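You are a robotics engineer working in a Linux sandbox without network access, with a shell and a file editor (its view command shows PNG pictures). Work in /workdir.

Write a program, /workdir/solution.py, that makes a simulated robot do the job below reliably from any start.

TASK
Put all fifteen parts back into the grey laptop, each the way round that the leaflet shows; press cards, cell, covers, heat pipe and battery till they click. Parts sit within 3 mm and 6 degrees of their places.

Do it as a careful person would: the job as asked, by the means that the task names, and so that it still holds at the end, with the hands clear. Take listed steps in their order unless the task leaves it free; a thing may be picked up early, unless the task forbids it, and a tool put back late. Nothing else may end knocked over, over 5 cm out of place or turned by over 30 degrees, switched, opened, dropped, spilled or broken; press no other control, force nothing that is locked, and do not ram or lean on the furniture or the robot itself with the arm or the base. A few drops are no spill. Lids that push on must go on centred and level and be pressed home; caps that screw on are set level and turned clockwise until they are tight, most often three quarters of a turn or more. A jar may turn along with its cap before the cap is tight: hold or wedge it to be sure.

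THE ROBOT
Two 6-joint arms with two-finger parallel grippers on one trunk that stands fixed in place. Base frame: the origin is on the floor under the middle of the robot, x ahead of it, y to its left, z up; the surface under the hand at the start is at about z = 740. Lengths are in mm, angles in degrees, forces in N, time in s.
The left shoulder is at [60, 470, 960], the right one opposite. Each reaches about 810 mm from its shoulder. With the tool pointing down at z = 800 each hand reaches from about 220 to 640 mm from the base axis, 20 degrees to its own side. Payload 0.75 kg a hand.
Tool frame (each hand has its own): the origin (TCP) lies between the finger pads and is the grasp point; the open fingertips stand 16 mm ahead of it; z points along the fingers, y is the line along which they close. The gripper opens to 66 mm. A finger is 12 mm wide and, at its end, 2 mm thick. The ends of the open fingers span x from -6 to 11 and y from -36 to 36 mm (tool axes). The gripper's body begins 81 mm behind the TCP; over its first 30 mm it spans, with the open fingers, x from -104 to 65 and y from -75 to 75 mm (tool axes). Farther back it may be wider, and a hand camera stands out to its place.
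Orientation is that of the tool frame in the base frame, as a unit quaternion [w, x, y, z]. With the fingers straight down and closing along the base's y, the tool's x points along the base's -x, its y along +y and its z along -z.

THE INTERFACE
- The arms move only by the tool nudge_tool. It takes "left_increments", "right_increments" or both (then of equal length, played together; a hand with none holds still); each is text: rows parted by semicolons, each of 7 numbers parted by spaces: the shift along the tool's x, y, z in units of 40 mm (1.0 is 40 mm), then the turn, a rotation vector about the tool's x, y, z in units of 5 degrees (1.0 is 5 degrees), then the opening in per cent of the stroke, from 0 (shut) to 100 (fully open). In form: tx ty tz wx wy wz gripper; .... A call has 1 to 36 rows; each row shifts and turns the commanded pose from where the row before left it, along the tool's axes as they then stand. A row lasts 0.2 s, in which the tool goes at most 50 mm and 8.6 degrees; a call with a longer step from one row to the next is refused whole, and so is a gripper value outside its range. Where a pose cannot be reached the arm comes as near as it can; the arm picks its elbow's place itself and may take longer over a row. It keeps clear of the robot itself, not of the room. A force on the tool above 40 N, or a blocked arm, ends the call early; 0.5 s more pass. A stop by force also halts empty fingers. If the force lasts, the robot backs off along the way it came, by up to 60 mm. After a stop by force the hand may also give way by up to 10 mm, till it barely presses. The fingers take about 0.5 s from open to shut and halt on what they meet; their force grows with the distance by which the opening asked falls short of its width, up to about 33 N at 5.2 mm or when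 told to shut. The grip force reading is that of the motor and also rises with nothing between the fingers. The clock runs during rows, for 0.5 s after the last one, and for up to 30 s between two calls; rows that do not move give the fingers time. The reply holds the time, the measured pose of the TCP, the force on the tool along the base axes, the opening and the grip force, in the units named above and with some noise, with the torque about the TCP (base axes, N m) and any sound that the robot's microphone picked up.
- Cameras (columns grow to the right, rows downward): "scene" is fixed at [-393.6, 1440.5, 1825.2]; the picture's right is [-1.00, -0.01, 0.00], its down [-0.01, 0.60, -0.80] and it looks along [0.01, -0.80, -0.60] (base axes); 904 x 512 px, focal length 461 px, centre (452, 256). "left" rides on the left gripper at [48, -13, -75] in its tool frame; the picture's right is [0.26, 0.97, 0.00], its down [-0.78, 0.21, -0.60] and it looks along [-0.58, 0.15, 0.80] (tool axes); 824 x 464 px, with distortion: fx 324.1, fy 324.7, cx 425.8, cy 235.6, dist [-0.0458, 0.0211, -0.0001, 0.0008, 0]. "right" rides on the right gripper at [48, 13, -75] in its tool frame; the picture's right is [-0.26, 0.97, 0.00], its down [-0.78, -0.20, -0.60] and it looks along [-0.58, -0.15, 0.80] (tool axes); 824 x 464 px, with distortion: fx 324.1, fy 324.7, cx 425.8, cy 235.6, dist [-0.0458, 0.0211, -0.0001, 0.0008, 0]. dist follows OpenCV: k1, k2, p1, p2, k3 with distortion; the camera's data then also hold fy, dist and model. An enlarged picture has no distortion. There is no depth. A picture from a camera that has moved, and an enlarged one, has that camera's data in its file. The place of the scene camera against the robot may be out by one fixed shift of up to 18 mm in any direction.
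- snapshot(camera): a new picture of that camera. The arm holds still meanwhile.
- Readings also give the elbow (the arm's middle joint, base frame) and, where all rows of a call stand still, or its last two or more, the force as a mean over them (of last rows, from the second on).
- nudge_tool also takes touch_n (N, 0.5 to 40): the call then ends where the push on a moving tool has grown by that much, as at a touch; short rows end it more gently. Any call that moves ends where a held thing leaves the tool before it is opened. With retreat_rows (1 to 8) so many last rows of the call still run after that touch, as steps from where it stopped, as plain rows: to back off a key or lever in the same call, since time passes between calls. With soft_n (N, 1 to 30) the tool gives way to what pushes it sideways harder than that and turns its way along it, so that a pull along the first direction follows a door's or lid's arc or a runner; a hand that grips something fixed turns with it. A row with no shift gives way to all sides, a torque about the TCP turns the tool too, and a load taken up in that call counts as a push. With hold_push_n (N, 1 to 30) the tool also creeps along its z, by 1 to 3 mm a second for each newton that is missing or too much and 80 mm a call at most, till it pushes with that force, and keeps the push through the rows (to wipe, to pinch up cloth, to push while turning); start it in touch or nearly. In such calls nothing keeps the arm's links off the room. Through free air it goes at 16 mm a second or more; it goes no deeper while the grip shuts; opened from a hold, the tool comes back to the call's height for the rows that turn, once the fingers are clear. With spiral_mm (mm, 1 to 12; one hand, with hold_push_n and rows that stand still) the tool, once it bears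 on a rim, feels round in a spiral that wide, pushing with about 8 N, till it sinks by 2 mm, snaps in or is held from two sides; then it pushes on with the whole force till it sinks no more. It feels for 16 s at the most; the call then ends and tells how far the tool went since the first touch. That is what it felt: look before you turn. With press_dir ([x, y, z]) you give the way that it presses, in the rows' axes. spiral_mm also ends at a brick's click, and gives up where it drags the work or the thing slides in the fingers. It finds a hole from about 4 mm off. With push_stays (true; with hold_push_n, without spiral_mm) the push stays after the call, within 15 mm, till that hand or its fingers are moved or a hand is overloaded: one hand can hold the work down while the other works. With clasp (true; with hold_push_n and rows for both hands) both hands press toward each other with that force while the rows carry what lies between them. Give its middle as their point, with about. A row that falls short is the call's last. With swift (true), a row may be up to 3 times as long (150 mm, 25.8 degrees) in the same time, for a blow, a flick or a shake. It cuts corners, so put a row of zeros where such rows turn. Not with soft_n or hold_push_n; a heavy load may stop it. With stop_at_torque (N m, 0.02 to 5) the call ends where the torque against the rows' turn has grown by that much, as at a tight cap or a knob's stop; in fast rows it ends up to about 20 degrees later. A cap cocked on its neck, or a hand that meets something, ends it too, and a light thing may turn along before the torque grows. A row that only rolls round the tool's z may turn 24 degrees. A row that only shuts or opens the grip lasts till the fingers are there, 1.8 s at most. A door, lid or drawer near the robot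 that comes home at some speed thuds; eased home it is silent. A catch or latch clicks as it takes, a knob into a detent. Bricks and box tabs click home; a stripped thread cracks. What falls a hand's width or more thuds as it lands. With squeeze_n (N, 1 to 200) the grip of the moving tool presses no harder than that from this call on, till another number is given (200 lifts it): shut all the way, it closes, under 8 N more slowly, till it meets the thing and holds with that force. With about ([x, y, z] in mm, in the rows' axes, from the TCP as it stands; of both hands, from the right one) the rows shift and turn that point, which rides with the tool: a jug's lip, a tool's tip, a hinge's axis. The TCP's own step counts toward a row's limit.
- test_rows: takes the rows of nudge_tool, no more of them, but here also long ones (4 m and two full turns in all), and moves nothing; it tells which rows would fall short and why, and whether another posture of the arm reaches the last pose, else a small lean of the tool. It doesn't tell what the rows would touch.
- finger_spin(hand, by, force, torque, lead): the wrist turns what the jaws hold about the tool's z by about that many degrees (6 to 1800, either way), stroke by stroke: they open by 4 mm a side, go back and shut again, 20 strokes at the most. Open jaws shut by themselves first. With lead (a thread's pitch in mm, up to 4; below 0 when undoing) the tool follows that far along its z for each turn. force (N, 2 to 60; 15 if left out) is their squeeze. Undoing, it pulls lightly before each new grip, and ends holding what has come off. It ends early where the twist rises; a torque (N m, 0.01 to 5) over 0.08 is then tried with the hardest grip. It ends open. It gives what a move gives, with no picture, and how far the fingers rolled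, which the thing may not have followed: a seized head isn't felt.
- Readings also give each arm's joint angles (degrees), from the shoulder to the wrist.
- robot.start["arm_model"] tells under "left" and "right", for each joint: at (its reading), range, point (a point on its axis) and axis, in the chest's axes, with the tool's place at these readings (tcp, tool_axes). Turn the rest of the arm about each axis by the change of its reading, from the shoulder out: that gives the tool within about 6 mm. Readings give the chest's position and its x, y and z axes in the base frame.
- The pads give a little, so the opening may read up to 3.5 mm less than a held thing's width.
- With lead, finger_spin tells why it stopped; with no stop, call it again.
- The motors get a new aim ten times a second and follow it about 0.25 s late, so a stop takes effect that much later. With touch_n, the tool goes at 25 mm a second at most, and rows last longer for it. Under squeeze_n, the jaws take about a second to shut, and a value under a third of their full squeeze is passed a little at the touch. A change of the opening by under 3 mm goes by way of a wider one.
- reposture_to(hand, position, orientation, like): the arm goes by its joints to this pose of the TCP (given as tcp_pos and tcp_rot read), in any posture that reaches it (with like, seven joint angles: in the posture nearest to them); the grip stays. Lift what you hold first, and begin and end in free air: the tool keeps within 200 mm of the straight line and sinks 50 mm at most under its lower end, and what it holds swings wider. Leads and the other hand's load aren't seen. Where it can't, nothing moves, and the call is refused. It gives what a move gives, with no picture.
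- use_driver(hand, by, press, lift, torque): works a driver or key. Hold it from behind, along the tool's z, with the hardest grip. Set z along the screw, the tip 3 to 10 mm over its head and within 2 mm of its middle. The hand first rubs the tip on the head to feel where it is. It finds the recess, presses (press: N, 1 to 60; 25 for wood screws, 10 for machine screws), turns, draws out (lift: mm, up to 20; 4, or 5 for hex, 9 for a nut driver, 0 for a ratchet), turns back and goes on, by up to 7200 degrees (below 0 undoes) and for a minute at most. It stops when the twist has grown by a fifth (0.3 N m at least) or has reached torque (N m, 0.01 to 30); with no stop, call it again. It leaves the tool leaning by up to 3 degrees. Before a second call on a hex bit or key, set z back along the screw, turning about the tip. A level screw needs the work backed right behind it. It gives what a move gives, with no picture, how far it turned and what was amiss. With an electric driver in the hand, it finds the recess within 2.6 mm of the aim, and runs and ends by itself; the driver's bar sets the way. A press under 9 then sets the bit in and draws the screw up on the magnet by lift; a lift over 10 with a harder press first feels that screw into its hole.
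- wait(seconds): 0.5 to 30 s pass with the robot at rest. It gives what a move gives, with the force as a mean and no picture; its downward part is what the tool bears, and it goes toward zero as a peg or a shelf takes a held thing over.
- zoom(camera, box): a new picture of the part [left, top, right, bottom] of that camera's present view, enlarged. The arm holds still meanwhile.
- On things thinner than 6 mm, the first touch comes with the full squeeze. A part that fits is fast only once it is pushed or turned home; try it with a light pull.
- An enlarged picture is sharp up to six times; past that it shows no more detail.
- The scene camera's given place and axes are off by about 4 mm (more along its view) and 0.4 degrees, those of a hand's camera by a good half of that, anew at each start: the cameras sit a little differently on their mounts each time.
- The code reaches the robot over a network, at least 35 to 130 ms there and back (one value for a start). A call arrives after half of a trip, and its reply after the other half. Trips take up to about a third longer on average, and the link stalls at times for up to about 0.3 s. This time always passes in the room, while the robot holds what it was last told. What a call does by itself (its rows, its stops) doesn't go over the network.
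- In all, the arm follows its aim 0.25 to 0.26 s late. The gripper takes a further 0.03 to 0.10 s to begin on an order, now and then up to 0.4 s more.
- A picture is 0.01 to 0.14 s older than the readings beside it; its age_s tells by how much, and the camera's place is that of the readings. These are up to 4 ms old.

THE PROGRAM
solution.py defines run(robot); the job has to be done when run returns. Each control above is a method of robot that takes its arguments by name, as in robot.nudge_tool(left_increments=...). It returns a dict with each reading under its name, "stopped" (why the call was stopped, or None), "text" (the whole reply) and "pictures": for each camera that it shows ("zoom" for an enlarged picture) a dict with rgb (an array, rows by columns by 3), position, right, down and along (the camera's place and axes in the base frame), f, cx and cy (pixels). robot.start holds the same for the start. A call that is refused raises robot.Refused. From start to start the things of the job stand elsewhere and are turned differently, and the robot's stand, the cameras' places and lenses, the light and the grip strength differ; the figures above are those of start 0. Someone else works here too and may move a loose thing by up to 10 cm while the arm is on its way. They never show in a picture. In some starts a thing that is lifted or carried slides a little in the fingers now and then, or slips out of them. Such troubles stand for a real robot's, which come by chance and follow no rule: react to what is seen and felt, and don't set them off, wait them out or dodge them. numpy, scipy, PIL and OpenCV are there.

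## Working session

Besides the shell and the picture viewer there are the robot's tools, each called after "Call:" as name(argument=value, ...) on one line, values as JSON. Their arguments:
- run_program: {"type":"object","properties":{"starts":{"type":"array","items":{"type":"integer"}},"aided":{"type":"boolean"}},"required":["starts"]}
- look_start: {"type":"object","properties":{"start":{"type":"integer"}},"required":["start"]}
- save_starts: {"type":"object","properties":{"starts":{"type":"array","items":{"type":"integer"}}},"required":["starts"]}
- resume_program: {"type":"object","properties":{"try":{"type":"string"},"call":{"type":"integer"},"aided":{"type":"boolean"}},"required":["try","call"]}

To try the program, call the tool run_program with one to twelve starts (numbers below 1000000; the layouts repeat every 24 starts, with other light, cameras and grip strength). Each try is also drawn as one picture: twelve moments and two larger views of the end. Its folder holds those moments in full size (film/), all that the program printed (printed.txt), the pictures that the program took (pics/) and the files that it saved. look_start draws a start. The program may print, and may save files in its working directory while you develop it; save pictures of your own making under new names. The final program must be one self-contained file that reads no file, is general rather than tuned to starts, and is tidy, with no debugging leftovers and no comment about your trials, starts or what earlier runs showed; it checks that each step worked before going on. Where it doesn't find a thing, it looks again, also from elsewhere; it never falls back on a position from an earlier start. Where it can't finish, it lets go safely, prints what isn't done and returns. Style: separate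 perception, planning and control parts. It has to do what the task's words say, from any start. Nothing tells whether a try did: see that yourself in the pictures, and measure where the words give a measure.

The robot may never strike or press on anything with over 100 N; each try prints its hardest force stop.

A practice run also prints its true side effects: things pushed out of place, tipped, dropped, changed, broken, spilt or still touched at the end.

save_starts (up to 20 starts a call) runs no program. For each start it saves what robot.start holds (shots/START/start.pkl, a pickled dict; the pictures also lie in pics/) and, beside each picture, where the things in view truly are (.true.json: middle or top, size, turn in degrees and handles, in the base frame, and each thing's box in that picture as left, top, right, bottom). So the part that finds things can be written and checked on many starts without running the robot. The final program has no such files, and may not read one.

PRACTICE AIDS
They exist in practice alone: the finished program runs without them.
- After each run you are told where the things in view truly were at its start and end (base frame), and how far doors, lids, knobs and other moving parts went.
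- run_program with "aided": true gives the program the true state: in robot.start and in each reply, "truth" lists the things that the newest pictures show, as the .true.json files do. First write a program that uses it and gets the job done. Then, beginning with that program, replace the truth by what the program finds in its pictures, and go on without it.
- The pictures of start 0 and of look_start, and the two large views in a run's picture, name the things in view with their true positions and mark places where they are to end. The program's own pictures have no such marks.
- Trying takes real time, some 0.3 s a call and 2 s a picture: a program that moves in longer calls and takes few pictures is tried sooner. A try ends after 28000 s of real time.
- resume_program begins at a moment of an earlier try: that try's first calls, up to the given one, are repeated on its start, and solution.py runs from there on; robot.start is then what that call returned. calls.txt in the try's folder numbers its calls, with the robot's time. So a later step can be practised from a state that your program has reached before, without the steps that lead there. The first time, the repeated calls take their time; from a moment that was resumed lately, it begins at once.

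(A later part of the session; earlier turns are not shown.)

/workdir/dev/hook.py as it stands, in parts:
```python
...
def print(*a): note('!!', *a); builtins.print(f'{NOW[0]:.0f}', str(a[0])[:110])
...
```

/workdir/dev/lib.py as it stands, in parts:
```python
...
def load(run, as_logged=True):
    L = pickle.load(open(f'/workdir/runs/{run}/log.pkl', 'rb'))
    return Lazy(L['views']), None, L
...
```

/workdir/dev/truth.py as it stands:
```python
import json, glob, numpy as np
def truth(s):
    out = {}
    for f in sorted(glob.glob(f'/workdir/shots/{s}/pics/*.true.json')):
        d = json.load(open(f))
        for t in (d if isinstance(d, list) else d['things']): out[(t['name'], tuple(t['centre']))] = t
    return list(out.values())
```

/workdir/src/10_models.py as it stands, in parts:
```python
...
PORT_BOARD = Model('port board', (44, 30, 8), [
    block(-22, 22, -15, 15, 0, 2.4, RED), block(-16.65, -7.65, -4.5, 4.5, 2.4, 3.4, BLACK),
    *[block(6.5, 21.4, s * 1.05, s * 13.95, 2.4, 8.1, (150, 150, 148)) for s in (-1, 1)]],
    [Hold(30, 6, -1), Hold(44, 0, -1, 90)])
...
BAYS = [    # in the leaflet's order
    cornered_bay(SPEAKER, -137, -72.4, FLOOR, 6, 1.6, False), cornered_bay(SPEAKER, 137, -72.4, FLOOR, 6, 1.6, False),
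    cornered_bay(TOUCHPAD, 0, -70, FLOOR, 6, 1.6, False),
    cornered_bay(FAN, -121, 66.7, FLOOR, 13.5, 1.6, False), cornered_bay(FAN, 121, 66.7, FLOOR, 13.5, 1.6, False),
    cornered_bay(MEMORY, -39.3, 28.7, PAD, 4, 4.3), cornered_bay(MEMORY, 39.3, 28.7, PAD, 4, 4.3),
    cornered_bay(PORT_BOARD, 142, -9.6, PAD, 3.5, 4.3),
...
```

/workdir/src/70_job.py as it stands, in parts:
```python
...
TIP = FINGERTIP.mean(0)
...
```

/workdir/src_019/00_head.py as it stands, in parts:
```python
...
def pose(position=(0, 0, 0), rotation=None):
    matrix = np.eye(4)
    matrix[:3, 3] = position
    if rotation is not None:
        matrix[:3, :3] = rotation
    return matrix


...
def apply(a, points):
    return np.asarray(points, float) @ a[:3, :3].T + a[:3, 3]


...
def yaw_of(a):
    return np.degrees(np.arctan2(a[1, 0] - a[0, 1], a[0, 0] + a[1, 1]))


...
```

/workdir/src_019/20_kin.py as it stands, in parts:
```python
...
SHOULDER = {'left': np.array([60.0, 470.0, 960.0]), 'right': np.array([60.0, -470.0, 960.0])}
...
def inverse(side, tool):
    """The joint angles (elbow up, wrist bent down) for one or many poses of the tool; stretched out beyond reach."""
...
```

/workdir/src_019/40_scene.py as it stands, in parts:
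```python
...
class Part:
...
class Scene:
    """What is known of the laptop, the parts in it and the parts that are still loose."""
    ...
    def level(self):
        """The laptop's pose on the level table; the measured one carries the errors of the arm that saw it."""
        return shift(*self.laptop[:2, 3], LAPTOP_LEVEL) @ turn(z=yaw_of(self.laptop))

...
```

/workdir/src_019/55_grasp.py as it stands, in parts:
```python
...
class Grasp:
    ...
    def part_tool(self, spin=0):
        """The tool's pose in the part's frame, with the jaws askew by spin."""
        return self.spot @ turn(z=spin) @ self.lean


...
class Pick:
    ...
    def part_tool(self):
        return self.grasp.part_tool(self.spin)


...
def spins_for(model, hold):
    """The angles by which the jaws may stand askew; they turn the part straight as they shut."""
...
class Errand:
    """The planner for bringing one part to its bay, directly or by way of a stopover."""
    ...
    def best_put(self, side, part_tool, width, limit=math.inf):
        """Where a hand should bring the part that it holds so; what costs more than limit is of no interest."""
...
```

Call:
run_program(starts=[73,74,75,76,77,79,82,83,85,86,88,95])

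```text
start 73: the program ran to its end; ended at 769 s after 562 calls; force stops 0; side effects: none; picture: runs/020_start73/film.png
truly, at the start (base frame, mm): laptop touchpad middle [415.0, 360.0, 754.0], turned -90.0 degrees; laptop speaker middle [490.0, 493.0, 745.0], turned 114.0 degrees; laptop speaker middle [507.0, -519.0, 745.0], turned -114.0 degrees; cooling fan middle [698.0, 292.0, 744.0], turned -64.0 degrees; cooling fan middle [606.0, -256.0, 749.0], turned 176.0 degrees; green memory module middle [426.0, -272.0, 754.0], turned -89.0 degrees; green memory module middle [424.0, -376.0, 754.0], turned -93.0 degrees; black drive card middle [495.0, 363.0, 754.0], turned -88.0 degrees; white wireless card middle [562.0, 225.0, 754.0], turned -90.0 degrees; clock cell middle [562.0, 290.0, 754.0], turned -90.0 degrees; red port board middle [582.0, -328.0, 756.0], turned -88.0 degrees; copper heat pipe middle [311.0, -5.0, 754.0], turned -91.0 degrees; blue heat spreader middle [495.0, 250.0, 754.0], turned -92.0 degrees; perforated shield middle [299.0, -367.0, 749.0], turned 72.0 degrees; slim battery middle [343.0, 212.0, 749.0], turned -9.0 degrees; pipe rest middle [317.0, -5.0, 747.0], turned -91.0 degrees
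truly, at the end (base frame, mm): laptop touchpad middle [425.0, -20.0, 751.0], turned -90.0 degrees; laptop speaker middle [423.0, 116.0, 754.0], turned 90.0 degrees; laptop speaker middle [423.0, -156.0, 754.0], turned 90.0 degrees; cooling fan middle [561.0, 100.0, 753.0], turned -90.0 degrees; cooling fan middle [561.0, -140.0, 753.0], turned -90.0 degrees; black drive card middle [479.0, 84.0, 755.0], turned -90.0 degrees; white wireless card middle [479.0, -66.0, 755.0], turned -89.0 degrees; clock cell middle [479.0, -6.0, 755.0], turned -79.0 degrees; red port board middle [485.0, -161.0, 758.0], turned -90.0 degrees; copper heat pipe middle [579.0, -20.0, 755.0], turned -91.0 degrees; blue heat spreader middle [479.0, 88.0, 760.0], turned -89.0 degrees; perforated shield middle [523.0, -20.0, 755.0], turned 90.0 degrees; slim battery middle [425.0, -20.0, 759.0], turned -90.0 degrees; folded blue t-shirt middle [475.0, 793.0, 769.0], turned -89.0 degrees; narrow parts board middle [457.0, -325.0, 746.0], turned -91.0 degrees; folded grey t-shirt middle [471.0, 783.0, 749.0], turned -91.0 degrees
207 fan: stopped in row 10 (left hand): the held thing left the tool; the commanded pose is now the measured one
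493 shield: stopped in row 1 (right hand): the held thing left the tool; the commanded pose is now the measured on
769 all fifteen parts are fitted

start 74: the program ran to its end; ended at 903 s after 602 calls; force stops 0; side effects: none; picture: runs/020_start74/film.png
truly, at the start (base frame, mm): laptop touchpad middle [457.0, 340.0, 754.0], turned -91.0 degrees; laptop speaker middle [702.0, 227.0, 745.0], turned -92.0 degrees; laptop speaker middle [511.0, -511.0, 748.0], turned -98.0 degrees; cooling fan middle [432.0, 239.0, 749.0], turned -166.0 degrees; cooling fan middle [672.0, -315.0, 749.0], turned -47.0 degrees; green memory module middle [477.0, -342.0, 754.0], turned -86.0 degrees; green memory module middle [479.0, -446.0, 754.0], turned -90.0 degrees; black drive card middle [537.0, 341.0, 754.0], turned -89.0 degrees; white wireless card middle [600.0, 202.0, 754.0], turned -91.0 degrees; clock cell middle [602.0, 267.0, 754.0], turned -91.0 degrees; red port board middle [635.0, -390.0, 756.0], turned -85.0 degrees; copper heat pipe middle [357.0, -25.0, 754.0], turned -98.0 degrees; blue heat spreader middle [534.0, 228.0, 754.0], turned -93.0 degrees; perforated shield middle [387.0, -489.0, 749.0], turned -114.0 degrees; slim battery middle [339.0, 302.0, 749.0], turned 77.0 degrees; wide parts board middle [490.0, 284.0, 746.0], turned -91.0 degrees
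truly, at the end (base frame, mm): laptop touchpad middle [448.0, -63.0, 751.0], turned -90.0 degrees; laptop speaker middle [446.0, 72.0, 754.0], turned -90.0 degrees; laptop speaker middle [446.0, -200.0, 754.0], turned -90.0 degrees; cooling fan middle [584.0, 57.0, 753.0], turned -90.0 degrees; cooling fan middle [584.0, -184.0, 753.0], turned -89.0 degrees; black drive card middle [502.0, 40.0, 755.0], turned -90.0 degrees; white wireless card middle [502.0, -110.0, 755.0], turned -89.0 degrees; clock cell middle [502.0, -50.0, 755.0], turned -90.0 degrees; red port board middle [508.0, -205.0, 758.0], turned -90.0 degrees; copper heat pipe middle [602.0, -64.0, 755.0], turned -90.0 degrees; blue heat spreader middle [502.0, 44.0, 760.0], turned -89.0 degrees; perforated shield middle [546.0, -64.0, 755.0], turned 90.0 degrees; slim battery middle [448.0, -64.0, 759.0], turned -90.0 degrees; narrow parts board middle [510.0, -393.0, 746.0], turned -88.0 degrees; folded blue t-shirt middle [525.0, 743.0, 769.0], turned -89.0 degrees; folded grey t-shirt middle [521.0, 733.0, 749.0], turned -91.0 degrees
736 heat pipe: stopped in row 10 (right hand): the held thing left the tool; the commanded pose is now the measure
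903 all fifteen parts are fitted

start 75: the program ran to its end; ended at 688 s after 501 calls; force stops 0; side effects: none; picture: runs/020_start75/film.png
truly, at the start (base frame, mm): laptop touchpad middle [415.0, 360.0, 754.0], turned -90.0 degrees; laptop speaker middle [497.0, 478.0, 745.0], turned 63.0 degrees; laptop speaker middle [672.0, -364.0, 745.0], turned 13.0 degrees; cooling fan middle [675.0, 238.0, 744.0], turned -108.0 degrees; cooling fan middle [640.0, -267.0, 747.0], turned 75.0 degrees; green memory module middle [417.0, -263.0, 754.0], turned -88.0 degrees; green memory module middle [417.0, -367.0, 754.0], turned -92.0 degrees; black drive card middle [495.0, 363.0, 754.0], turned -88.0 degrees; white wireless card middle [562.0, 225.0, 754.0], turned -90.0 degrees; clock cell middle [562.0, 290.0, 754.0], turned -90.0 degrees; red port board middle [574.0, -315.0, 756.0], turned -87.0 degrees; copper heat pipe middle [309.0, -13.0, 754.0], turned -98.0 degrees; blue heat spreader middle [495.0, 250.0, 754.0], turned -92.0 degrees; perforated shield middle [344.0, -315.0, 749.0], turned -89.0 degrees; slim battery middle [296.0, 347.0, 749.0], turned -103.0 degrees; pipe rest middle [315.0, -14.0, 747.0], turned -98.0 degrees
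truly, at the end (base frame, mm): laptop touchpad middle [426.0, -20.0, 751.0], turned -90.0 degrees; laptop speaker middle [424.0, 117.0, 754.0], turned 90.0 degrees; laptop speaker middle [423.0, -156.0, 754.0], turned 90.0 degrees; cooling fan middle [562.0, 100.0, 753.0], turned -90.0 degrees; cooling fan middle [561.0, -140.0, 753.0], turned -90.0 degrees; black drive card middle [480.0, 84.0, 755.0], turned -90.0 degrees; white wireless card middle [480.0, -66.0, 755.0], turned -90.0 degrees; clock cell middle [480.0, -6.0, 755.0], turned 154.0 degrees; red port board middle [485.0, -161.0, 758.0], turned -90.0 degrees; copper heat pipe middle [580.0, -20.0, 755.0], turned -90.0 degrees; blue heat spreader middle [480.0, 88.0, 760.0], turned -90.0 degrees; perforated shield middle [524.0, -20.0, 755.0], turned 90.0 degrees; slim battery middle [426.0, -20.0, 759.0], turned -90.0 degrees; folded blue t-shirt middle [475.0, 793.0, 769.0], turned -89.0 degrees; narrow parts board middle [449.0, -315.0, 746.0], turned -90.0 degrees; folded grey t-shirt middle [471.0, 783.0, 749.0], turned -91.0 degrees
688 all fifteen parts are fitted

start 76: the program ran to its end; ended at 1102 s after 731 calls; force stops 0; side effects: none; picture: runs/020_start76/film.png
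truly, at the start (base frame, mm): laptop touchpad middle [495.0, 434.0, 754.0], turned -88.0 degrees; laptop speaker middle [744.0, 447.0, 745.0], turned 139.0 degrees; laptop speaker middle [650.0, -430.0, 750.0], turned 73.0 degrees; cooling fan middle [511.0, 285.0, 749.0], turned -25.0 degrees; cooling fan middle [639.0, -326.0, 749.0], turned -176.0 degrees; green memory module middle [577.0, -279.0, 754.0], turned -84.0 degrees; green memory module middle [585.0, -383.0, 754.0], turned -88.0 degrees; black drive card middle [575.0, 440.0, 754.0], turned -86.0 degrees; white wireless card middle [647.0, 305.0, 754.0], turned -88.0 degrees; clock cell middle [644.0, 370.0, 754.0], turned -88.0 degrees; red port board middle [737.0, -319.0, 756.0], turned -83.0 degrees; copper heat pipe middle [406.0, 33.0, 754.0], turned -96.0 degrees; blue heat spreader middle [579.0, 327.0, 754.0], turned -90.0 degrees; perforated shield middle [468.0, -413.0, 749.0], turned 64.0 degrees; slim battery middle [412.0, 375.0, 749.0], turned -88.0 degrees; wide parts board middle [532.0, 380.0, 746.0], turned -88.0 degrees
truly, at the end (base frame, mm): laptop touchpad middle [500.0, 56.0, 751.0], turned -91.0 degrees; laptop speaker middle [500.0, 192.0, 754.0], turned 89.0 degrees; laptop speaker middle [496.0, -81.0, 754.0], turned 90.0 degrees; cooling fan middle [637.0, 174.0, 753.0], turned -91.0 degrees; cooling fan middle [635.0, -66.0, 753.0], turned -91.0 degrees; black drive card middle [555.0, 159.0, 755.0], turned -91.0 degrees; white wireless card middle [553.0, 9.0, 755.0], turned -90.0 degrees; clock cell middle [554.0, 69.0, 755.0], turned -129.0 degrees; red port board middle [558.0, -86.0, 758.0], turned -91.0 degrees; copper heat pipe middle [654.0, 54.0, 755.0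], turned -90.0 degrees; blue heat spreader middle [555.0, 163.0, 760.0], turned -90.0 degrees; perforated shield middle [598.0, 55.0, 755.0], turned 89.0 degrees; slim battery middle [500.0, 56.0, 759.0], turned -91.0 degrees; wide parts board middle [532.0, 380.0, 746.0], turned -88.0 degrees; touchpad bracket middle [515.0, -830.0, 756.0], turned -92.0 degrees; narrow parts board middle [613.0, -329.0, 746.0], turned -86.0 degrees
442 port board: the port board or its bay is out of reach
457 port board: the port board or its bay is out of reach
460 port board: the port board or its bay is out of reach
463 port board: the port board or its bay is out of reach
562 no port board is in sight
739 shield: stopped in row 7 (left hand): the held thing left the tool; the commanded pose is now the measured one
1101 all fifteen parts are fitted

start 77: the program ran to its end; ended at 1378 s after 874 calls; force stops 0; side effects: none; picture: runs/020_start77/film.png
truly, at the start (base frame, mm): laptop touchpad middle [473.0, 365.0, 754.0], turned -90.0 degrees; laptop speaker middle [754.0, 303.0, 745.0], turned -106.0 degrees; laptop speaker middle [558.0, -441.0, 750.0], turned -28.0 degrees; cooling fan middle [472.0, 245.0, 749.0], turned -86.0 degrees; cooling fan middle [584.0, -355.0, 749.0], turned 19.0 degrees; green memory module middle [505.0, -281.0, 754.0], turned -92.0 degrees; green memory module middle [498.0, -385.0, 754.0], turned -96.0 degrees; black drive card middle [553.0, 367.0, 754.0], turned -88.0 degrees; white wireless card middle [619.0, 229.0, 754.0], turned -90.0 degrees; clock cell middle [620.0, 294.0, 754.0], turned -90.0 degrees; red port board middle [658.0, -345.0, 756.0], turned -91.0 degrees; copper heat pipe middle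 [354.0, 29.0, 754.0], turned -90.0 degrees; blue heat spreader middle [552.0, 254.0, 754.0], turned -92.0 degrees; perforated shield middle [418.0, -362.0, 749.0], turned -101.0 degrees; slim battery middle [378.0, 365.0, 749.0], turned -95.0 degrees; pipe rest middle [360.0, 29.0, 747.0], turned -90.0 degrees
truly, at the end (base frame, mm): laptop touchpad middle [450.0, -46.0, 751.0], turned -89.0 degrees; laptop speaker middle [825.0, 268.0, 745.0], turned -106.0 degrees; laptop speaker middle [446.0, 90.0, 754.0], turned 91.0 degrees; cooling fan middle [584.0, 76.0, 753.0], turned -89.0 degrees; black drive card middle [503.0, 58.0, 755.0], turned -89.0 degrees; white wireless card middle [505.0, -92.0, 755.0], turned -89.0 degrees; clock cell middle [504.0, -32.0, 755.0], turned -130.0 degrees; copper heat pipe middle [605.0, -44.0, 755.0], turned -90.0 degrees; blue heat spreader middle [503.0, 62.0, 760.0], turned -89.0 degrees; perforated shield middle [549.0, -45.0, 755.0], turned -89.0 degrees; slim battery middle [451.0, -47.0, 759.0], turned -89.0 degrees; narrow parts board middle [533.0, -335.0, 746.0], turned -94.0 degrees; folded blue t-shirt middle [525.0, 793.0, 769.0], turned -89.0 degrees; wide parts board middle [508.0, 309.0, 746.0], turned -90.0 degrees; folded grey t-shirt middle [521.0, 783.0, 749.0], turned -91.0 degrees; touchpad bracket middle [465.0, -880.0, 756.0], turned -92.0 degrees
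133 speaker: the speaker is no longer where it was
144 speaker: the speaker or its bay is out of reach
147 speaker: the speaker or its bay is out of reach
150 speaker: the speaker or its bay is out of reach
152 speaker: the speaker or its bay is out of reach
155 speaker: the speaker or its bay is out of reach
494 speaker: the speaker or its bay is out of reach
496 speaker: the speaker or its bay is out of reach
499 speaker: the speaker or its bay is out of reach
502 speaker: the speaker or its bay is out of reach
504 speaker: the speaker or its bay is out of reach
509 speaker: the speaker or its bay is out of reach
602 no speaker is in sight
1266 speaker: the speaker or its bay is out of reach
1269 speaker: the speaker or its bay is out of reach
1272 speaker: the speaker or its bay is out of reach
1274 speaker: the speaker or its bay is out of reach
1277 speaker: the speaker or its bay is out of reach
1282 speaker: the speaker or its bay is out of reach
1376 no speaker is in sight
1378 not fitted: speaker

start 79: the program ran to its end; ended at 680 s after 502 calls; force stops 0; side effects: none; picture: runs/020_start79/film.png
truly, at the start (base frame, mm): laptop touchpad middle [404.0, 529.0, 754.0], turned -95.0 degrees; laptop speaker middle [613.0, 540.0, 749.0], turned 107.0 degrees; laptop speaker middle [473.0, -200.0, 750.0], turned -176.0 degrees; cooling fan middle [596.0, 355.0, 748.0], turned -130.0 degrees; cooling fan middle [415.0, -342.0, 744.0], turned 75.0 degrees; green memory module middle [368.0, -133.0, 754.0], turned -88.0 degrees; green memory module middle [368.0, -237.0, 754.0], turned -92.0 degrees; black drive card middle [484.0, 525.0, 754.0], turned -93.0 degrees; white wireless card middle [538.0, 381.0, 754.0], turned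 -95.0 degrees; clock cell middle [544.0, 446.0, 754.0], turned -95.0 degrees; red port board middle [525.0, -185.0, 756.0], turned -87.0 degrees; copper heat pipe middle [267.0, 139.0, 754.0], turned -97.0 degrees; blue heat spreader middle [473.0, 412.0, 754.0], turned -97.0 degrees; perforated shield middle [273.0, -155.0, 749.0], turned -64.0 degrees; slim battery middle [314.0, 482.0, 749.0], turned -95.0 degrees; pipe rest middle [273.0, 138.0, 747.0], turned -97.0 degrees
truly, at the end (base frame, mm): laptop touchpad middle [375.0, 130.0, 751.0], turned -90.0 degrees; laptop speaker middle [372.0, 266.0, 754.0], turned -90.0 degrees; laptop speaker middle [373.0, -6.0, 754.0], turned 90.0 degrees; cooling fan middle [510.0, 250.0, 753.0], turned -90.0 degrees; cooling fan middle [511.0, 10.0, 753.0], turned -90.0 degrees; black drive card middle [429.0, 234.0, 755.0], turned -90.0 degrees; white wireless card middle [429.0, 84.0, 755.0], turned -91.0 degrees; clock cell middle [429.0, 144.0, 755.0], turned -23.0 degrees; red port board middle [435.0, -11.0, 758.0], turned -89.0 degrees; copper heat pipe middle [529.0, 130.0, 755.0], turned -90.0 degrees; blue heat spreader middle [429.0, 238.0, 760.0], turned 90.0 degrees; perforated shield middle [473.0, 130.0, 755.0], turned -90.0 degrees; slim battery middle [375.0, 130.0, 759.0], turned -90.0 degrees; wide parts board middle [434.0, 471.0, 746.0], turned -95.0 degrees; touchpad bracket middle [365.0, -730.0, 756.0], turned -92.0 degrees; green touchpad middle [455.0, -730.0, 754.0], turned -87.0 degrees
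680 all fifteen parts are fitted

start 82: the program ran to its end; ended at 761 s after 525 calls; force stops 0; side effects: none; picture: runs/020_start82/film.png
truly, at the start (base frame, mm): laptop touchpad middle [425.0, 457.0, 754.0], turned -90.0 degrees; laptop speaker middle [737.0, 385.0, 745.0], turned 15.0 degrees; laptop speaker middle [579.0, -448.0, 745.0], turned 78.0 degrees; cooling fan middle [439.0, 315.0, 749.0], turned -162.0 degrees; cooling fan middle [275.0, -172.0, 749.0], turned -119.0 degrees; green memory module middle [406.0, -221.0, 754.0], turned -87.0 degrees; green memory module middle [408.0, -325.0, 754.0], turned -91.0 degrees; black drive card middle [505.0, 460.0, 754.0], turned -88.0 degrees; white wireless card middle [573.0, 323.0, 754.0], turned -90.0 degrees; clock cell middle [572.0, 387.0, 754.0], turned -90.0 degrees; red port board middle [564.0, -269.0, 756.0], turned -86.0 degrees; copper heat pipe middle [309.0, 52.0, 754.0], turned -85.0 degrees; blue heat spreader middle [505.0, 347.0, 754.0], turned -92.0 degrees; perforated shield middle [314.0, -325.0, 749.0], turned -72.0 degrees; slim battery middle [339.0, 478.0, 749.0], turned -97.0 degrees; pipe rest middle [315.0, 52.0, 747.0], turned -85.0 degrees
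truly, at the end (base frame, mm): laptop touchpad middle [425.0, 30.0, 751.0], turned -90.0 degrees; laptop speaker middle [423.0, 166.0, 754.0], turned -90.0 degrees; laptop speaker middle [423.0, -106.0, 754.0], turned 90.0 degrees; cooling fan middle [561.0, 150.0, 753.0], turned -90.0 degrees; cooling fan middle [561.0, -91.0, 753.0], turned -90.0 degrees; black drive card middle [479.0, 134.0, 755.0], turned -90.0 degrees; white wireless card middle [479.0, -16.0, 755.0], turned -90.0 degrees; clock cell middle [479.0, 44.0, 755.0], turned 84.0 degrees; red port board middle [485.0, -111.0, 758.0], turned -90.0 degrees; copper heat pipe middle [579.0, 30.0, 755.0], turned -90.0 degrees; blue heat spreader middle [479.0, 138.0, 760.0], turned 90.0 degrees; perforated shield middle [523.0, 30.0, 755.0], turned 90.0 degrees; slim battery middle [425.0, 30.0, 759.0], turned -90.0 degrees; wide parts board middle [460.0, 402.0, 746.0], turned -90.0 degrees; narrow parts board middle [439.0, -272.0, 746.0], turned -89.0 degrees; touchpad bracket middle [415.0, -830.0, 756.0], turned -92.0 degrees
761 all fifteen parts are fitted

start 83: the program ran to its end; ended at 673 s after 500 calls; force stops 0; side effects: none; picture: runs/020_start83/film.png
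truly, at the start (base frame, mm): laptop touchpad middle [410.0, 442.0, 754.0], turned -105.0 degrees; laptop speaker middle [564.0, 374.0, 750.0], turned 71.0 degrees; laptop speaker middle [223.0, -265.0, 748.0], turned -80.0 degrees; cooling fan middle [379.0, 326.0, 749.0], turned -101.0 degrees; cooling fan middle [605.0, -395.0, 744.0], turned -101.0 degrees; green memory module middle [368.0, -233.0, 754.0], turned -88.0 degrees; green memory module middle [368.0, -337.0, 754.0], turned -92.0 degrees; black drive card middle [488.0, 424.0, 754.0], turned -103.0 degrees; white wireless card middle [517.0, 273.0, 754.0], turned -105.0 degrees; clock cell middle [534.0, 336.0, 754.0], turned -105.0 degrees; red port board middle [525.0, -285.0, 756.0], turned -87.0 degrees; copper heat pipe middle [262.0, 43.0, 754.0], turned -83.0 degrees; blue heat spreader middle [459.0, 315.0, 754.0], turned -107.0 degrees; perforated shield middle [305.0, -248.0, 749.0], turned 86.0 degrees; slim battery middle [275.0, 375.0, 749.0], turned 78.0 degrees; pipe rest middle [268.0, 44.0, 747.0], turned -83.0 degrees
truly, at the end (base frame, mm): laptop touchpad middle [375.0, 30.0, 751.0], turned -90.0 degrees; laptop speaker middle [373.0, 166.0, 754.0], turned 90.0 degrees; laptop speaker middle [373.0, -106.0, 754.0], turned -90.0 degrees; cooling fan middle [511.0, 150.0, 753.0], turned -90.0 degrees; cooling fan middle [511.0, -90.0, 753.0], turned -90.0 degrees; black drive card middle [429.0, 134.0, 755.0], turned -90.0 degrees; white wireless card middle [429.0, -16.0, 755.0], turned -90.0 degrees; clock cell middle [429.0, 44.0, 755.0], turned 67.0 degrees; red port board middle [435.0, -111.0, 758.0], turned -91.0 degrees; copper heat pipe middle [529.0, 30.0, 755.0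], turned -90.0 degrees; blue heat spreader middle [429.0, 138.0, 760.0], turned -90.0 degrees; perforated shield middle [473.0, 30.0, 755.0], turned -90.0 degrees; slim battery middle [375.0, 30.0, 759.0], turned -90.0 degrees; wide parts board middle [430.0, 380.0, 746.0], turned -105.0 degrees; narrow parts board middle [400.0, -285.0, 746.0], turned -90.0 degrees; folded blue t-shirt middle [425.0, 843.0, 769.0], turned -89.0 degrees
672 all fifteen parts are fitted

start 85: the program ran to its end; ended at 856 s after 626 calls; force stops 0; side effects: none; picture: runs/020_start85/film.png
truly, at the start (base frame, mm): laptop touchpad middle [453.0, 507.0, 754.0], turned -90.0 degrees; laptop speaker middle [637.0, 632.0, 745.0], turned 19.0 degrees; laptop speaker middle [558.0, -276.0, 750.0], turned 158.0 degrees; cooling fan middle [448.0, 410.0, 749.0], turned 168.0 degrees; cooling fan middle [662.0, -313.0, 749.0], turned -86.0 degrees; green memory module middle [516.0, -140.0, 754.0], turned -92.0 degrees; green memory module middle [508.0, -243.0, 754.0], turned -96.0 degrees; black drive card middle [533.0, 509.0, 754.0], turned -88.0 degrees; white wireless card middle [599.0, 370.0, 754.0], turned -90.0 degrees; clock cell middle [599.0, 435.0, 754.0], turned -90.0 degrees; red port board middle [669.0, -203.0, 756.0], turned -91.0 degrees; copper heat pipe middle [349.0, 117.0, 754.0], turned -93.0 degrees; blue heat spreader middle [532.0, 396.0, 754.0], turned -92.0 degrees; perforated shield middle [435.0, -155.0, 749.0], turned 97.0 degrees; slim battery middle [346.0, 431.0, 749.0], turned 106.0 degrees; pipe rest middle [355.0, 116.0, 747.0], turned -93.0 degrees
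truly, at the end (base frame, mm): laptop touchpad middle [450.0, 155.0, 751.0], turned -90.0 degrees; laptop speaker middle [449.0, 291.0, 754.0], turned -90.0 degrees; laptop speaker middle [447.0, 18.0, 754.0], turned 90.0 degrees; cooling fan middle [587.0, 274.0, 753.0], turned -90.0 degrees; cooling fan middle [585.0, 34.0, 753.0], turned -91.0 degrees; black drive card middle [505.0, 258.0, 755.0], turned -91.0 degrees; white wireless card middle [504.0, 108.0, 755.0], turned -90.0 degrees; clock cell middle [504.0, 168.0, 755.0], turned -105.0 degrees; red port board middle [509.0, 13.0, 758.0], turned -90.0 degrees; copper heat pipe middle [604.0, 154.0, 755.0], turned -90.0 degrees; blue heat spreader middle [505.0, 262.0, 760.0], turned -90.0 degrees; perforated shield middle [548.0, 154.0, 755.0], turned 90.0 degrees; slim battery middle [450.0, 155.0, 759.0], turned -90.0 degrees; wide parts board middle [488.0, 451.0, 746.0], turned -90.0 degrees; touchpad bracket middle [465.0, -730.0, 756.0], turned -92.0 degrees; parts board middle [510.0, -730.0, 746.0], turned -90.0 degrees
480 port board: the port board is not where it should be
482 port board: the port board is not where it should be
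485 port board: the port board is not where it should be
487 putting the port board back
856 all fifteen parts are fitted

start 86: the program ran to its end; ended at 891 s after 611 calls; force stops 0; side effects: none; picture: runs/020_start86/film.png
truly, at the start (base frame, mm): laptop touchpad middle [465.0, 360.0, 754.0], turned -90.0 degrees; laptop speaker middle [587.0, 471.0, 745.0], turned -85.0 degrees; laptop speaker middle [478.0, -497.0, 748.0], turned -144.0 degrees; cooling fan middle [664.0, 236.0, 749.0], turned 2.0 degrees; cooling fan middle [582.0, -460.0, 749.0], turned 179.0 degrees; green memory module middle [489.0, -314.0, 754.0], turned -91.0 degrees; green memory module middle [484.0, -418.0, 754.0], turned -95.0 degrees; black drive card middle [545.0, 363.0, 754.0], turned -88.0 degrees; white wireless card middle [612.0, 225.0, 754.0], turned -90.0 degrees; clock cell middle [612.0, 290.0, 754.0], turned -90.0 degrees; red port board middle [643.0, -374.0, 756.0], turned -90.0 degrees; copper heat pipe middle [355.0, -36.0, 754.0], turned -95.0 degrees; blue heat spreader middle [545.0, 250.0, 754.0], turned -92.0 degrees; perforated shield middle [364.0, -290.0, 749.0], turned -75.0 degrees; slim battery middle [344.0, 263.0, 749.0], turned -89.0 degrees; pipe rest middle [361.0, -36.0, 747.0], turned -95.0 degrees
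truly, at the end (base frame, mm): laptop touchpad middle [450.0, -46.0, 751.0], turned -89.0 degrees; laptop speaker middle [446.0, 90.0, 754.0], turned 91.0 degrees; laptop speaker middle [450.0, -182.0, 754.0], turned 91.0 degrees; cooling fan middle [584.0, 75.0, 753.0], turned -89.0 degrees; cooling fan middle [587.0, -165.0, 753.0], turned -89.0 degrees; black drive card middle [503.0, 58.0, 755.0], turned -89.0 degrees; white wireless card middle [505.0, -92.0, 755.0], turned -89.0 degrees; clock cell middle [504.0, -32.0, 755.0], turned -119.0 degrees; red port board middle [512.0, -186.0, 758.0], turned -90.0 degrees; copper heat pipe middle [604.0, -44.0, 755.0], turned -89.0 degrees; blue heat spreader middle [503.0, 62.0, 760.0], turned -89.0 degrees; perforated shield middle [548.0, -45.0, 755.0], turned -89.0 degrees; slim battery middle [450.0, -46.0, 759.0], turned -89.0 degrees; narrow parts board middle [518.0, -368.0, 746.0], turned -93.0 degrees; wide parts board middle [500.0, 305.0, 746.0], turned -90.0 degrees; folded blue t-shirt middle [525.0, 793.0, 769.0], turned -89.0 degrees
644 shield: stopped in row 4 (right hand): the held thing left the tool; the commanded pose is now the measured on
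776 heat pipe: stopped in row 2 (right hand): the held thing left the tool; the commanded pose is now the measured
891 all fifteen parts are fitted

start 88: the program ran to its end; ended at 692 s after 516 calls; force stops 0; side effects: none; picture: runs/020_start88/film.png
truly, at the start (base frame, mm): laptop touchpad middle [358.0, 402.0, 754.0], turned -88.0 degrees; laptop speaker middle [282.0, 515.0, 745.0], turned -57.0 degrees; laptop speaker middle [213.0, -217.0, 748.0], turned 158.0 degrees; cooling fan middle [696.0, 237.0, 744.0], turned 52.0 degrees; cooling fan middle [610.0, -224.0, 744.0], turned 169.0 degrees; green memory module middle [355.0, -242.0, 754.0], turned -88.0 degrees; green memory module middle [355.0, -346.0, 754.0], turned -92.0 degrees; black drive card middle [438.0, 408.0, 754.0], turned -86.0 degrees; white wireless card middle [510.0, 273.0, 754.0], turned -88.0 degrees; clock cell middle [507.0, 338.0, 754.0], turned -88.0 degrees; red port board middle [512.0, -295.0, 756.0], turned -87.0 degrees; copper heat pipe middle [255.0, 41.0, 754.0], turned -84.0 degrees; blue heat spreader middle [442.0, 295.0, 754.0], turned -90.0 degrees; perforated shield middle [264.0, -390.0, 749.0], turned -82.0 degrees; slim battery middle [275.0, 344.0, 749.0], turned -88.0 degrees; wide parts board middle [395.0, 348.0, 746.0], turned -88.0 degrees
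truly, at the end (base frame, mm): laptop touchpad middle [375.0, 30.0, 751.0], turned -90.0 degrees; laptop speaker middle [372.0, 166.0, 754.0], turned 90.0 degrees; laptop speaker middle [373.0, -106.0, 754.0], turned 90.0 degrees; cooling fan middle [510.0, 150.0, 753.0], turned -90.0 degrees; cooling fan middle [511.0, -90.0, 753.0], turned -90.0 degrees; black drive card middle [429.0, 134.0, 755.0], turned -90.0 degrees; white wireless card middle [429.0, -16.0, 755.0], turned -90.0 degrees; clock cell middle [429.0, 44.0, 755.0], turned -25.0 degrees; red port board middle [435.0, -111.0, 758.0], turned -90.0 degrees; copper heat pipe middle [529.0, 30.0, 755.0], turned -91.0 degrees; blue heat spreader middle [429.0, 138.0, 760.0], turned -90.0 degrees; perforated shield middle [473.0, 30.0, 755.0], turned -90.0 degrees; slim battery middle [375.0, 30.0, 759.0], turned -90.0 degrees; wide parts board middle [395.0, 348.0, 746.0], turned -88.0 degrees; narrow parts board middle [387.0, -294.0, 746.0], turned -90.0 degrees; folded blue t-shirt middle [425.0, 843.0, 769.0], turned -89.0 degrees
692 all fifteen parts are fitted

start 95: the program ran to its end; ended at 858 s after 589 calls; force stops 0; side effects: none; picture: runs/020_start95/film.png
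truly, at the start (base frame, mm): laptop touchpad middle [469.0, 406.0, 754.0], turned -89.0 degrees; laptop speaker middle [764.0, 440.0, 745.0], turned -12.0 degrees; laptop speaker middle [350.0, -206.0, 750.0], turned 94.0 degrees; cooling fan middle [431.0, 281.0, 749.0], turned -93.0 degrees; cooling fan middle [753.0, -311.0, 744.0], turned -29.0 degrees; green memory module middle [459.0, -224.0, 754.0], turned -86.0 degrees; green memory module middle [462.0, -327.0, 754.0], turned -90.0 degrees; black drive card middle [549.0, 410.0, 754.0], turned -87.0 degrees; white wireless card middle [618.0, 272.0, 754.0], turned -89.0 degrees; clock cell middle [617.0, 337.0, 754.0], turned -89.0 degrees; red port board middle [617.0, -271.0, 756.0], turned -85.0 degrees; copper heat pipe middle [366.0, 33.0, 754.0], turned -89.0 degrees; blue heat spreader middle [550.0, 297.0, 754.0], turned -91.0 degrees; perforated shield middle [363.0, -354.0, 749.0], turned -42.0 degrees; slim battery middle [336.0, 394.0, 749.0], turned -85.0 degrees; pipe rest middle [372.0, 33.0, 747.0], turned -89.0 degrees
truly, at the end (base frame, mm): laptop touchpad middle [446.0, 57.0, 751.0], turned -90.0 degrees; laptop speaker middle [445.0, 193.0, 754.0], turned -91.0 degrees; laptop speaker middle [443.0, -79.0, 754.0], turned -90.0 degrees; cooling fan middle [583.0, 177.0, 753.0], turned -91.0 degrees; cooling fan middle [582.0, -64.0, 753.0], turned -90.0 degrees; black drive card middle [501.0, 161.0, 755.0], turned -91.0 degrees; white wireless card middle [500.0, 11.0, 755.0], turned -91.0 degrees; clock cell middle [501.0, 71.0, 755.0], turned -101.0 degrees; red port board middle [505.0, -84.0, 758.0], turned -91.0 degrees; copper heat pipe middle [601.0, 56.0, 755.0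], turned -90.0 degrees; blue heat spreader middle [501.0, 165.0, 760.0], turned -90.0 degrees; perforated shield middle [545.0, 57.0, 755.0], turned 89.0 degrees; slim battery middle [447.0, 58.0, 759.0], turned -90.0 degrees; wide parts board middle [505.0, 351.0, 746.0], turned -89.0 degrees; touchpad bracket middle [465.0, -830.0, 756.0], turned -92.0 degrees; narrow parts board middle [493.0, -275.0, 746.0], turned -88.0 degrees
858 all fifteen parts are fitted
```

```bash
cd /workdir; grep -n "" runs/020_start76/notes.txt | awk '/== bay 7/{on=1} /== bay 8/{on=0} on' | cut -c1-190 | head -90
```

```text
240: 442.4 #269 == bay 7 port board state 8
241: 442.4 #269 !! port board: the port board or its bay is out of reach
242: 457.3 #273   discover [88] 1 [('port board', 742, -312, -82)] missing []
243: 457.3 #273 !! port board: the port board or its bay is out of reach
244: 460.3 #275   discover [89] 1 [('port board', 742, -312, -82)] missing []
245: 460.3 #275 !! port board: the port board or its bay is out of reach
246: 463.2 #277   discover [90] 1 [('port board', 742, -311, -82)] missing []
247: 463.2 #277 !! port board: the port board or its bay is out of reach
248: 466.1 #279   discover [91] 1 [] missing ['port board']
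249: 468.3 #281   discover [92] 1 [] missing ['port board']
250: 471.3 #283   discover [93] 1 [] missing ['port board']
251: 474.3 #285   discover [94] 1 [] missing ['port board']
252: 477.3 #287   discover [95] 1 [] missing ['port board']
253: 480.7 #289   discover [96] 1 [] missing ['port board']
254: 484.1 #291   discover [97] 1 [] missing ['port board']
255: 487.1 #293   discover [98] 1 [] missing ['port board']
256: 490.9 #295   discover [99] 1 [] missing ['port board']
257: 494.3 #297   discover [100] 1 [] missing ['port board']
258: 498.5 #299   discover [101] 1 [] missing ['port board']
259: 502.1 #301   discover [102] 1 [] missing ['port board']
260: 505.0 #303   discover [103] 1 [] missing ['port board']
261: 516.1 #306   discover [104] 1 [] missing ['port board']
262: 530.9 #310   discover [105] 1 [] missing ['port board']
263: 533.7 #312   discover [106] 1 [] missing ['port board']
264: 537.3 #314   discover [107] 1 [] missing ['port board']
265: 540.0 #316   discover [108] 1 [] missing ['port board']
266: 543.1 #318   discover [109] 1 [] missing ['port board']
267: 547.0 #320   discover [110] 1 [] missing ['port board']
268: 549.7 #322   discover [111] 1 [] missing ['port board']
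269: 552.7 #324   discover [112] 1 [] missing ['port board']
270: 556.2 #326   discover [113] 1 [] missing ['port board']
271: 559.3 #328   discover [114] 1 [] missing ['port board']
272: 562.5 #330   discover [115] 1 [] missing ['port board']
273: 562.5 #330 !! no port board is in sight
274: 562.5 #330 == FAILED 7
573: 952.7 #646 == bay 7 port board state 16
574: 955.8 #648   discover [206] 1 [] missing ['port board']
575: 958.3 #650   discover [207] 1 [] missing ['port board']
576: 961.1 #652   discover [208] 1 [] missing ['port board']
577: 964.0 #654   discover [209] 1 [] missing ['port board']
578: 966.9 #656   discover [210] 1 [] missing ['port board']
579: 970.6 #658   discover [211] 1 [] missing ['port board']
580: 973.4 #660   discover [212] 1 [] missing ['port board']
581: 976.6 #662   discover [213] 1 [] missing ['port board']
582: 984.5 #665   discover [214] 1 [] missing ['port board']
583: 991.8 #668   discover [215] 1 [] missing ['port board']
584: 998.9 #671   discover [216] 1 [] missing ['port board']
585:1006.4 #674   discover [217] 1 [] missing ['port board']
586:1014.2 #677   discover [218] 1 [] missing ['port board']
587:1021.4 #680   discover [219] 1 [] missing ['port board']
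588:1027.7 #683   discover [220] 1 [('port board', 743, -312, -82)] missing []
589:1027.7 #683 PICK port board [ 743. -312.  752.] right cost 14.3 pitch 38 spin 0 width 44 at [0. 4. 2.]
590:1039.6 #686     sight 221 0.91 251 [-1.15  0.58  1.86] [ 0.24 -0.4   0.18] at [ 741.4 -311.9  753.9] tilt 0.5
591:1039.6 #686     sight 221 0.20 251 [-1.45  3.48  1.47] [-0.03  0.01  0.44] at [ 741.1 -309.   753.5] tilt 0.0
592:1041.3 #688     sight 222 0.91 252 [ 0.02 -0.23  0.29] [ 0.27 -0.16 -0.01] at [ 741.4 -312.1  754.1] tilt 0.8
593:1041.3 #688     creep 0 [-0.2 -0.5 -1.  -0.3 -0.3  0.3] -> [-0.2 -0.5 -1.  -0.3 -0.3  0.3] 0.6
594:1043.0 #690     sight 223 0.92 250 [ 0.06  0.2  -0.24] [ 0.15  0.12 -0.15] at [ 741.5 -311.9  753.9] tilt 0.8
595:1044.3 #691     creep 1 [ 2.1  1.6  2.5  0.5 -0.8  0.3] -> [-1.7 -0.5  0.3 -0.   0.8 -0.2] 2.0
596:1047.4 #694     inhand 224 0.93 198 [-0.05  0.07  0.19] [ 0.16  0.57 -0.1 ] at [ 739.1 -309.9  777.4] tilt 0.5
597:1047.4 #694   held gap 43.3 tip in part [[0.1, 1.9, -1.6], [0.0, 9.7, 4.6]] turn [ 0.4 -0.7  0.4]
598:1051.9 #696     inhand 225 0.91 198 [ 0.01 -0.03  0.11] [ 0.48  0.07 -0.  ] at [503.7 -18.7 790.1] tilt 1.2
599:1051.9 #696     laptop 225 0.71 3296 [-1.84  0.38  0.06] [0.51 0.16 0.  ] z 751.0
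600:1051.9 #696   land at [ 80.  -70.   11.5] 0 standoff 2.1
601:1053.7 #698     inhand 226 0.93 199 [-0.07 -0.01  0.19] [-0.73  0.04 -0.11] at [498.9 -20.4 767.9] tilt 0.3
602:1053.7 #698     laptop 226 0.70 2009 [0.38 0.02 0.33] [0.48 0.11 0.  ] z 751.3
603:1053.7 #698     off [ 1.19 -1.21  5.87] [-0.68  0.14 -0.02]
604:1055.2 #699     creep 1 [ 2.   2.4  0.9  0.2 -0.9  0. ] -> [ 0.2  0.3 -0.5 -0.4 -0.2  0. ] 0.5
605:1056.4 #701     inhand 227 0.91 199 [ 0.04 -0.   -0.1 ] [ 0.24 -0.05  0.05] at [500.2 -18.8 766.4] tilt 1.1
606:1056.4 #701     laptop 227 0.70 2085 [ 0.2  -0.44  0.11] [ 0.4   0.14 -0.  ] z 751.4
607:1056.4 #701     off [-0.6   0.09  4.13] [ 0.33  0.65 -0.07]
608:1056.4 #701   landed [-0.6   0.09  4.13] [ 0.33  0.65 -0.07] 
609:1060.8 #704     sight 228 0.89 251 [-0.19  1.07  1.26] [ 0.3  -0.48  0.09] at [499.9 -18.3 763.5] tilt 0.8
610:1060.8 #704     laptop 228 0.69 3293 [-0.33  0.43 -0.68] [0.46 0.14 0.  ] z 750.8
611:1060.8 #704   LIES port board [-0.66  0.16  2.02] [ 0.24 -0.48  0.08] 
612:1060.8 #704 PICK port board [500. -18. 765.] right cost 1.2 pitch 27 spin 0 width 30 at [-3.  0.  1.]
613:1071.1 #707     sight 229 0.87 247 [ 0.27 -0.05 -0.6 ] [-0.21  0.05 -0.09] at [500.3 -18.3 764.2] tilt 0.4
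614:1071.1 #707     sight 229 0.37 238 [0.37 1.88 1.61] [-9.03 -4.66  0.01] at [500.4 -16.4 766.4] tilt 10.2
615:1071.1 #707     laptop 229 0.73 1228 [ 0.7  -0.51  0.44] [-0.19  0.26  0.  ] z 751.2
616:1073.0 #709     sight 230 0.86 252 [-0.16 -0.16 -0.13] [-0.25 -0.11  0.08] at [500.1 -18.5 764.1] tilt 0.6
617:1074.3 #710     creep 1 [-1.7  0.9 -1.1 -0.3  0.2 -0.3] -> [-1.2 -0.3 -1.3 -0.5 -0.1  0.2] 1.3
618:1075.7 #712     sight 231 0.86 252 [ 0.01  0.15 -0.18] [-0.11  0.02 -0.16] at [500.1 -18.3 763.9] tilt 0.6
619:1079.1 #715     creep 3 [ 2.3 -0.4 -1.5 -0.2  0.2 -0.1] -> [-2.9 -1.4 -1.9  0.5  1.8  0.7] 5.0
620:1082.2 #718     inhand 232 0.91 182 [-0.03 -0.7  -0.15] [ 0.1  -0.31  0.39] at [502.7 -19.8 784.9] tilt 1.8
621:1082.2 #718   held gap 28.8 tip in part [[-1.1, 0.0, 1.0], [-10.0, 0.1, 5.5]] turn [ 0.1  0.1 -0.4]
622:1084.3 #720     inhand 233 0.90 182 [-0.04  0.    0.02] [-0.12 -0.12 -0.  ] at [558.  -82.4 775.2] tilt 1.2
623:1084.3 #720     laptop 233 0.64 918 [-0.12  0.95  0.32] [ 0.46  0.06 -0.  ] z 751.5
624:1084.3 #720   land at [142.    -9.6    1.95] 0 standoff -2.9
625:1085.9 #722     inhand 234 0.89 181 [ 0.05 -0.06  0.52] [-0.35 -0.49  0.11] at [562.8 -79.6 761.3] tilt 0.8
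626:1085.9 #722     laptop 234 0.66 874 [ 0.01 -0.16  0.86] [0.32 0.32 0.  ] z 752.4
627:1085.9 #722     off [-1.1   2.84  7.78] [ 0.44 -0.3   0.21]
```

```bash
cd /workdir && python - <<'EOF'
import pickle,glob
s=pickle.load(open(sorted(glob.glob('shots/*/start.pkl'))[0],'rb'))
m=s['arm_model']
for k,v in m['left'].items(): print(k, v)
EOF
for f in runs/0{17,18,19,20}*/notes.txt; do grep -H "no longer where" $f | cut -c1-110; done
```

```text
at [11.58, 4.44, 0.0, 101.42, -0.08, 74.7, 11.4]
range [[-175.0, 175.0], [-104.0, 70.0], [0.0, 0.0], [2.0, 178.0], [-175.0, 175.0], [-105.0, 126.0], [-175.0, 175.0]]
point [[60.0, 470.0, -48.0], [60.0, 470.0, 0.0], [60.0, 470.0, 0.0], [140.9, 453.4, 294.5], [329.4, 414.8, 239.8], [423.6, 395.5, 212.5], [422.6, 395.9, 107.8]]
axis [[0.0, 0.0, -1.0], [0.2007, 0.9797, 0.0], [0.0, 0.0, 0.0], [0.2007, 0.9797, 0.0], [-0.9424, 0.193, 0.2733], [0.201, 0.9796, 0.0013], [0.0093, -0.0032, 1.0]]
slides [False, False, False, False, False, False, False]
tcp [421.8, 396.2, 12.8]
tool_axes [[-1.0, 0.0026, 0.0085], [0.0026, 1.0, 0.0032], [-0.0085, 0.0032, -1.0]]
runs/017_start38/notes.txt: 228.6 #125 !! fan: the fan is no longer where it was
runs/017_start40/notes.txt: 553.1 #329 !! fan: the fan is no longer where it was
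runs/017_start46/notes.txt: 312.9 #180 !! fan: the fan is no longer where it was
runs/017_start47/notes.txt: 120.6 #48 !! speaker: the speaker is no longer where it was
runs/017_start47/notes.txt: 959.7 #613 !! heat pipe: the heat pipe is no longer where it was
runs/017_start47/notes.txt:1050.6 #675 !! heat pipe: the heat pipe is no longer where it was
runs/018_start71/notes.txt: 272.7 #148 !! fan: the fan is no longer where it was
runs/019_start57/notes.txt:  90.9 #34 !! speaker: the speaker is no longer where it was
runs/019_start64/notes.txt:1086.0 #688 !! touchpad: the touchpad is no longer where it was
runs/019_start66/notes.txt: 240.9 #140 !! fan: the fan is no longer where it was
runs/020_start77/notes.txt: 132.7 #52 !! speaker: the speaker is no longer where it was
```

```bash
cd /workdir && cat > /tmp/t2.py <<'EOF'
exec(open('/workdir/dev/lib.py').read())
def scene_of(st):
    models = {b.model.name: b.model for b in BAYS}
    s = Scene(st['laptop']); s.leaflet = st['leaflet']; s.first_place = st['first_place']
    s.loose = [Part(models[n], T) for n, T in st['loose']]; s.seated = {BAYS[k]: T for k, T in st['seated'].items()}; return s
if __name__ == '__main__':
    L = pickle.load(open('/workdir/runs/020_start76/log.pkl', 'rb'))
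    s = scene_of(L['states'][8]); p = [p for p in s.loose if p.model is PORT_BOARD][0]; print(p.pose[:3, 3], yaw_of(p.pose), s.level[:3, 3])
    E = Errand(s, p, BAYS[7])
    picks = [pick for side in SHOULDER for hold in E.model.holds for spin in spins_for(E.model, hold) for pick in E.picks(side, hold, spin)]
    for k in sorted(picks, key=lambda k: k.cost)[:12]:
        T = E.start @ k.part_tool
        print(k.side, round(k.cost, 1), k.grasp.hold.width, k.spin, apply(k.grasp.part_tool(), TIP), inverse(k.side, T), E.best_put(k.side, k.grasp.part_tool(), k.grasp.hold.width).cost)
    print(len(E.finishes), len(E.stopovers)); print(sorted({(int(u.lying[0,3]), int(u.lying[1,3])) for u in E.stopovers}))
EOF
python /tmp/t2.py; grep -h "PICK port" runs/*_start{4,28,52}/notes.txt | cut -c1-140
```

```text
[ 743.42 -312.43  751.19] -82.48349093561478 [570.75  60.58 751.3 ]
right 2.2 44 0 [0.   3.97 2.04] [  14.23   63.86   49.11   -8.18   29.98 -167.57] inf
right 2.9 44 0 [0.   4.1  1.87] [  14.14   65.47   44.66   -6.58   35.23 -169.18] inf
right 4.4 44 12 [0.   3.97 2.04] [ 11.5   63.95  48.93   9.7   30.25 165.23] inf
right 5.3 44 12 [0.   4.1  1.87] [ 11.61  65.56  44.47   7.82  35.48 167.13] inf
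right 5.5 44 -12 [0.   3.97 2.04] [  16.85   65.82   45.06  -22.33   35.66 -144.32] inf
right 8.3 44 24 [0.   3.97 2.04] [  8.89  66.11  44.46  23.24  36.41 142.64] inf
89 39
[(0, -85), (10, -85), (70, -85), (70, -70), (70, -55), (110, 50), (110, 65), (120, 50), (120, 65), (120, 80), (130, 50), (130, 65), (130, 80), (140, 50), (140, 65), (140, 80)]
 575.9 #378 PICK port board [ 745. -317.  752.] right cost 11.4 pitch 35 spin 0 width 44 at [0. 4. 2.]
 645.5 #434 PICK port board [ 526. -105.  760.] right cost 2.5 pitch 27 spin 0 width 30 at [-0.  0.  1.]
 865.5 #672 PICK port board [ 745. -316.  752.] right cost 12.8 pitch 38 spin 0 width 44 at [0. 4. 2.]
 905.0 #701 PICK port board [528. -48. 755.] right cost 2.7 pitch 35 spin 0 width 30 at [-4.  0.  2.]
 928.2 #713 PICK port board [529. -47. 756.] right cost 4.1 pitch 38 spin 0 width 30 at [-1.  0.  2.]
 913.2 #568 PICK port board [ 747. -312.  752.] right cost 13.4 pitch 38 spin 0 width 44 at [0. 4. 2.]
 945.6 #590 PICK port board [530. -44. 755.] right cost 3.4 pitch 38 spin 0 width 30 at [-1.  0.  2.]
 463.5 #296 PICK port board [ 745. -313.  752.] right cost 12.2 pitch 38 spin 0 width 44 at [0. 4. 2.]
 509.1 #323 PICK port board [499. -16. 755.] right cost 2.2 pitch 27 spin 0 width 30 at [-3.  0.  1.]
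```

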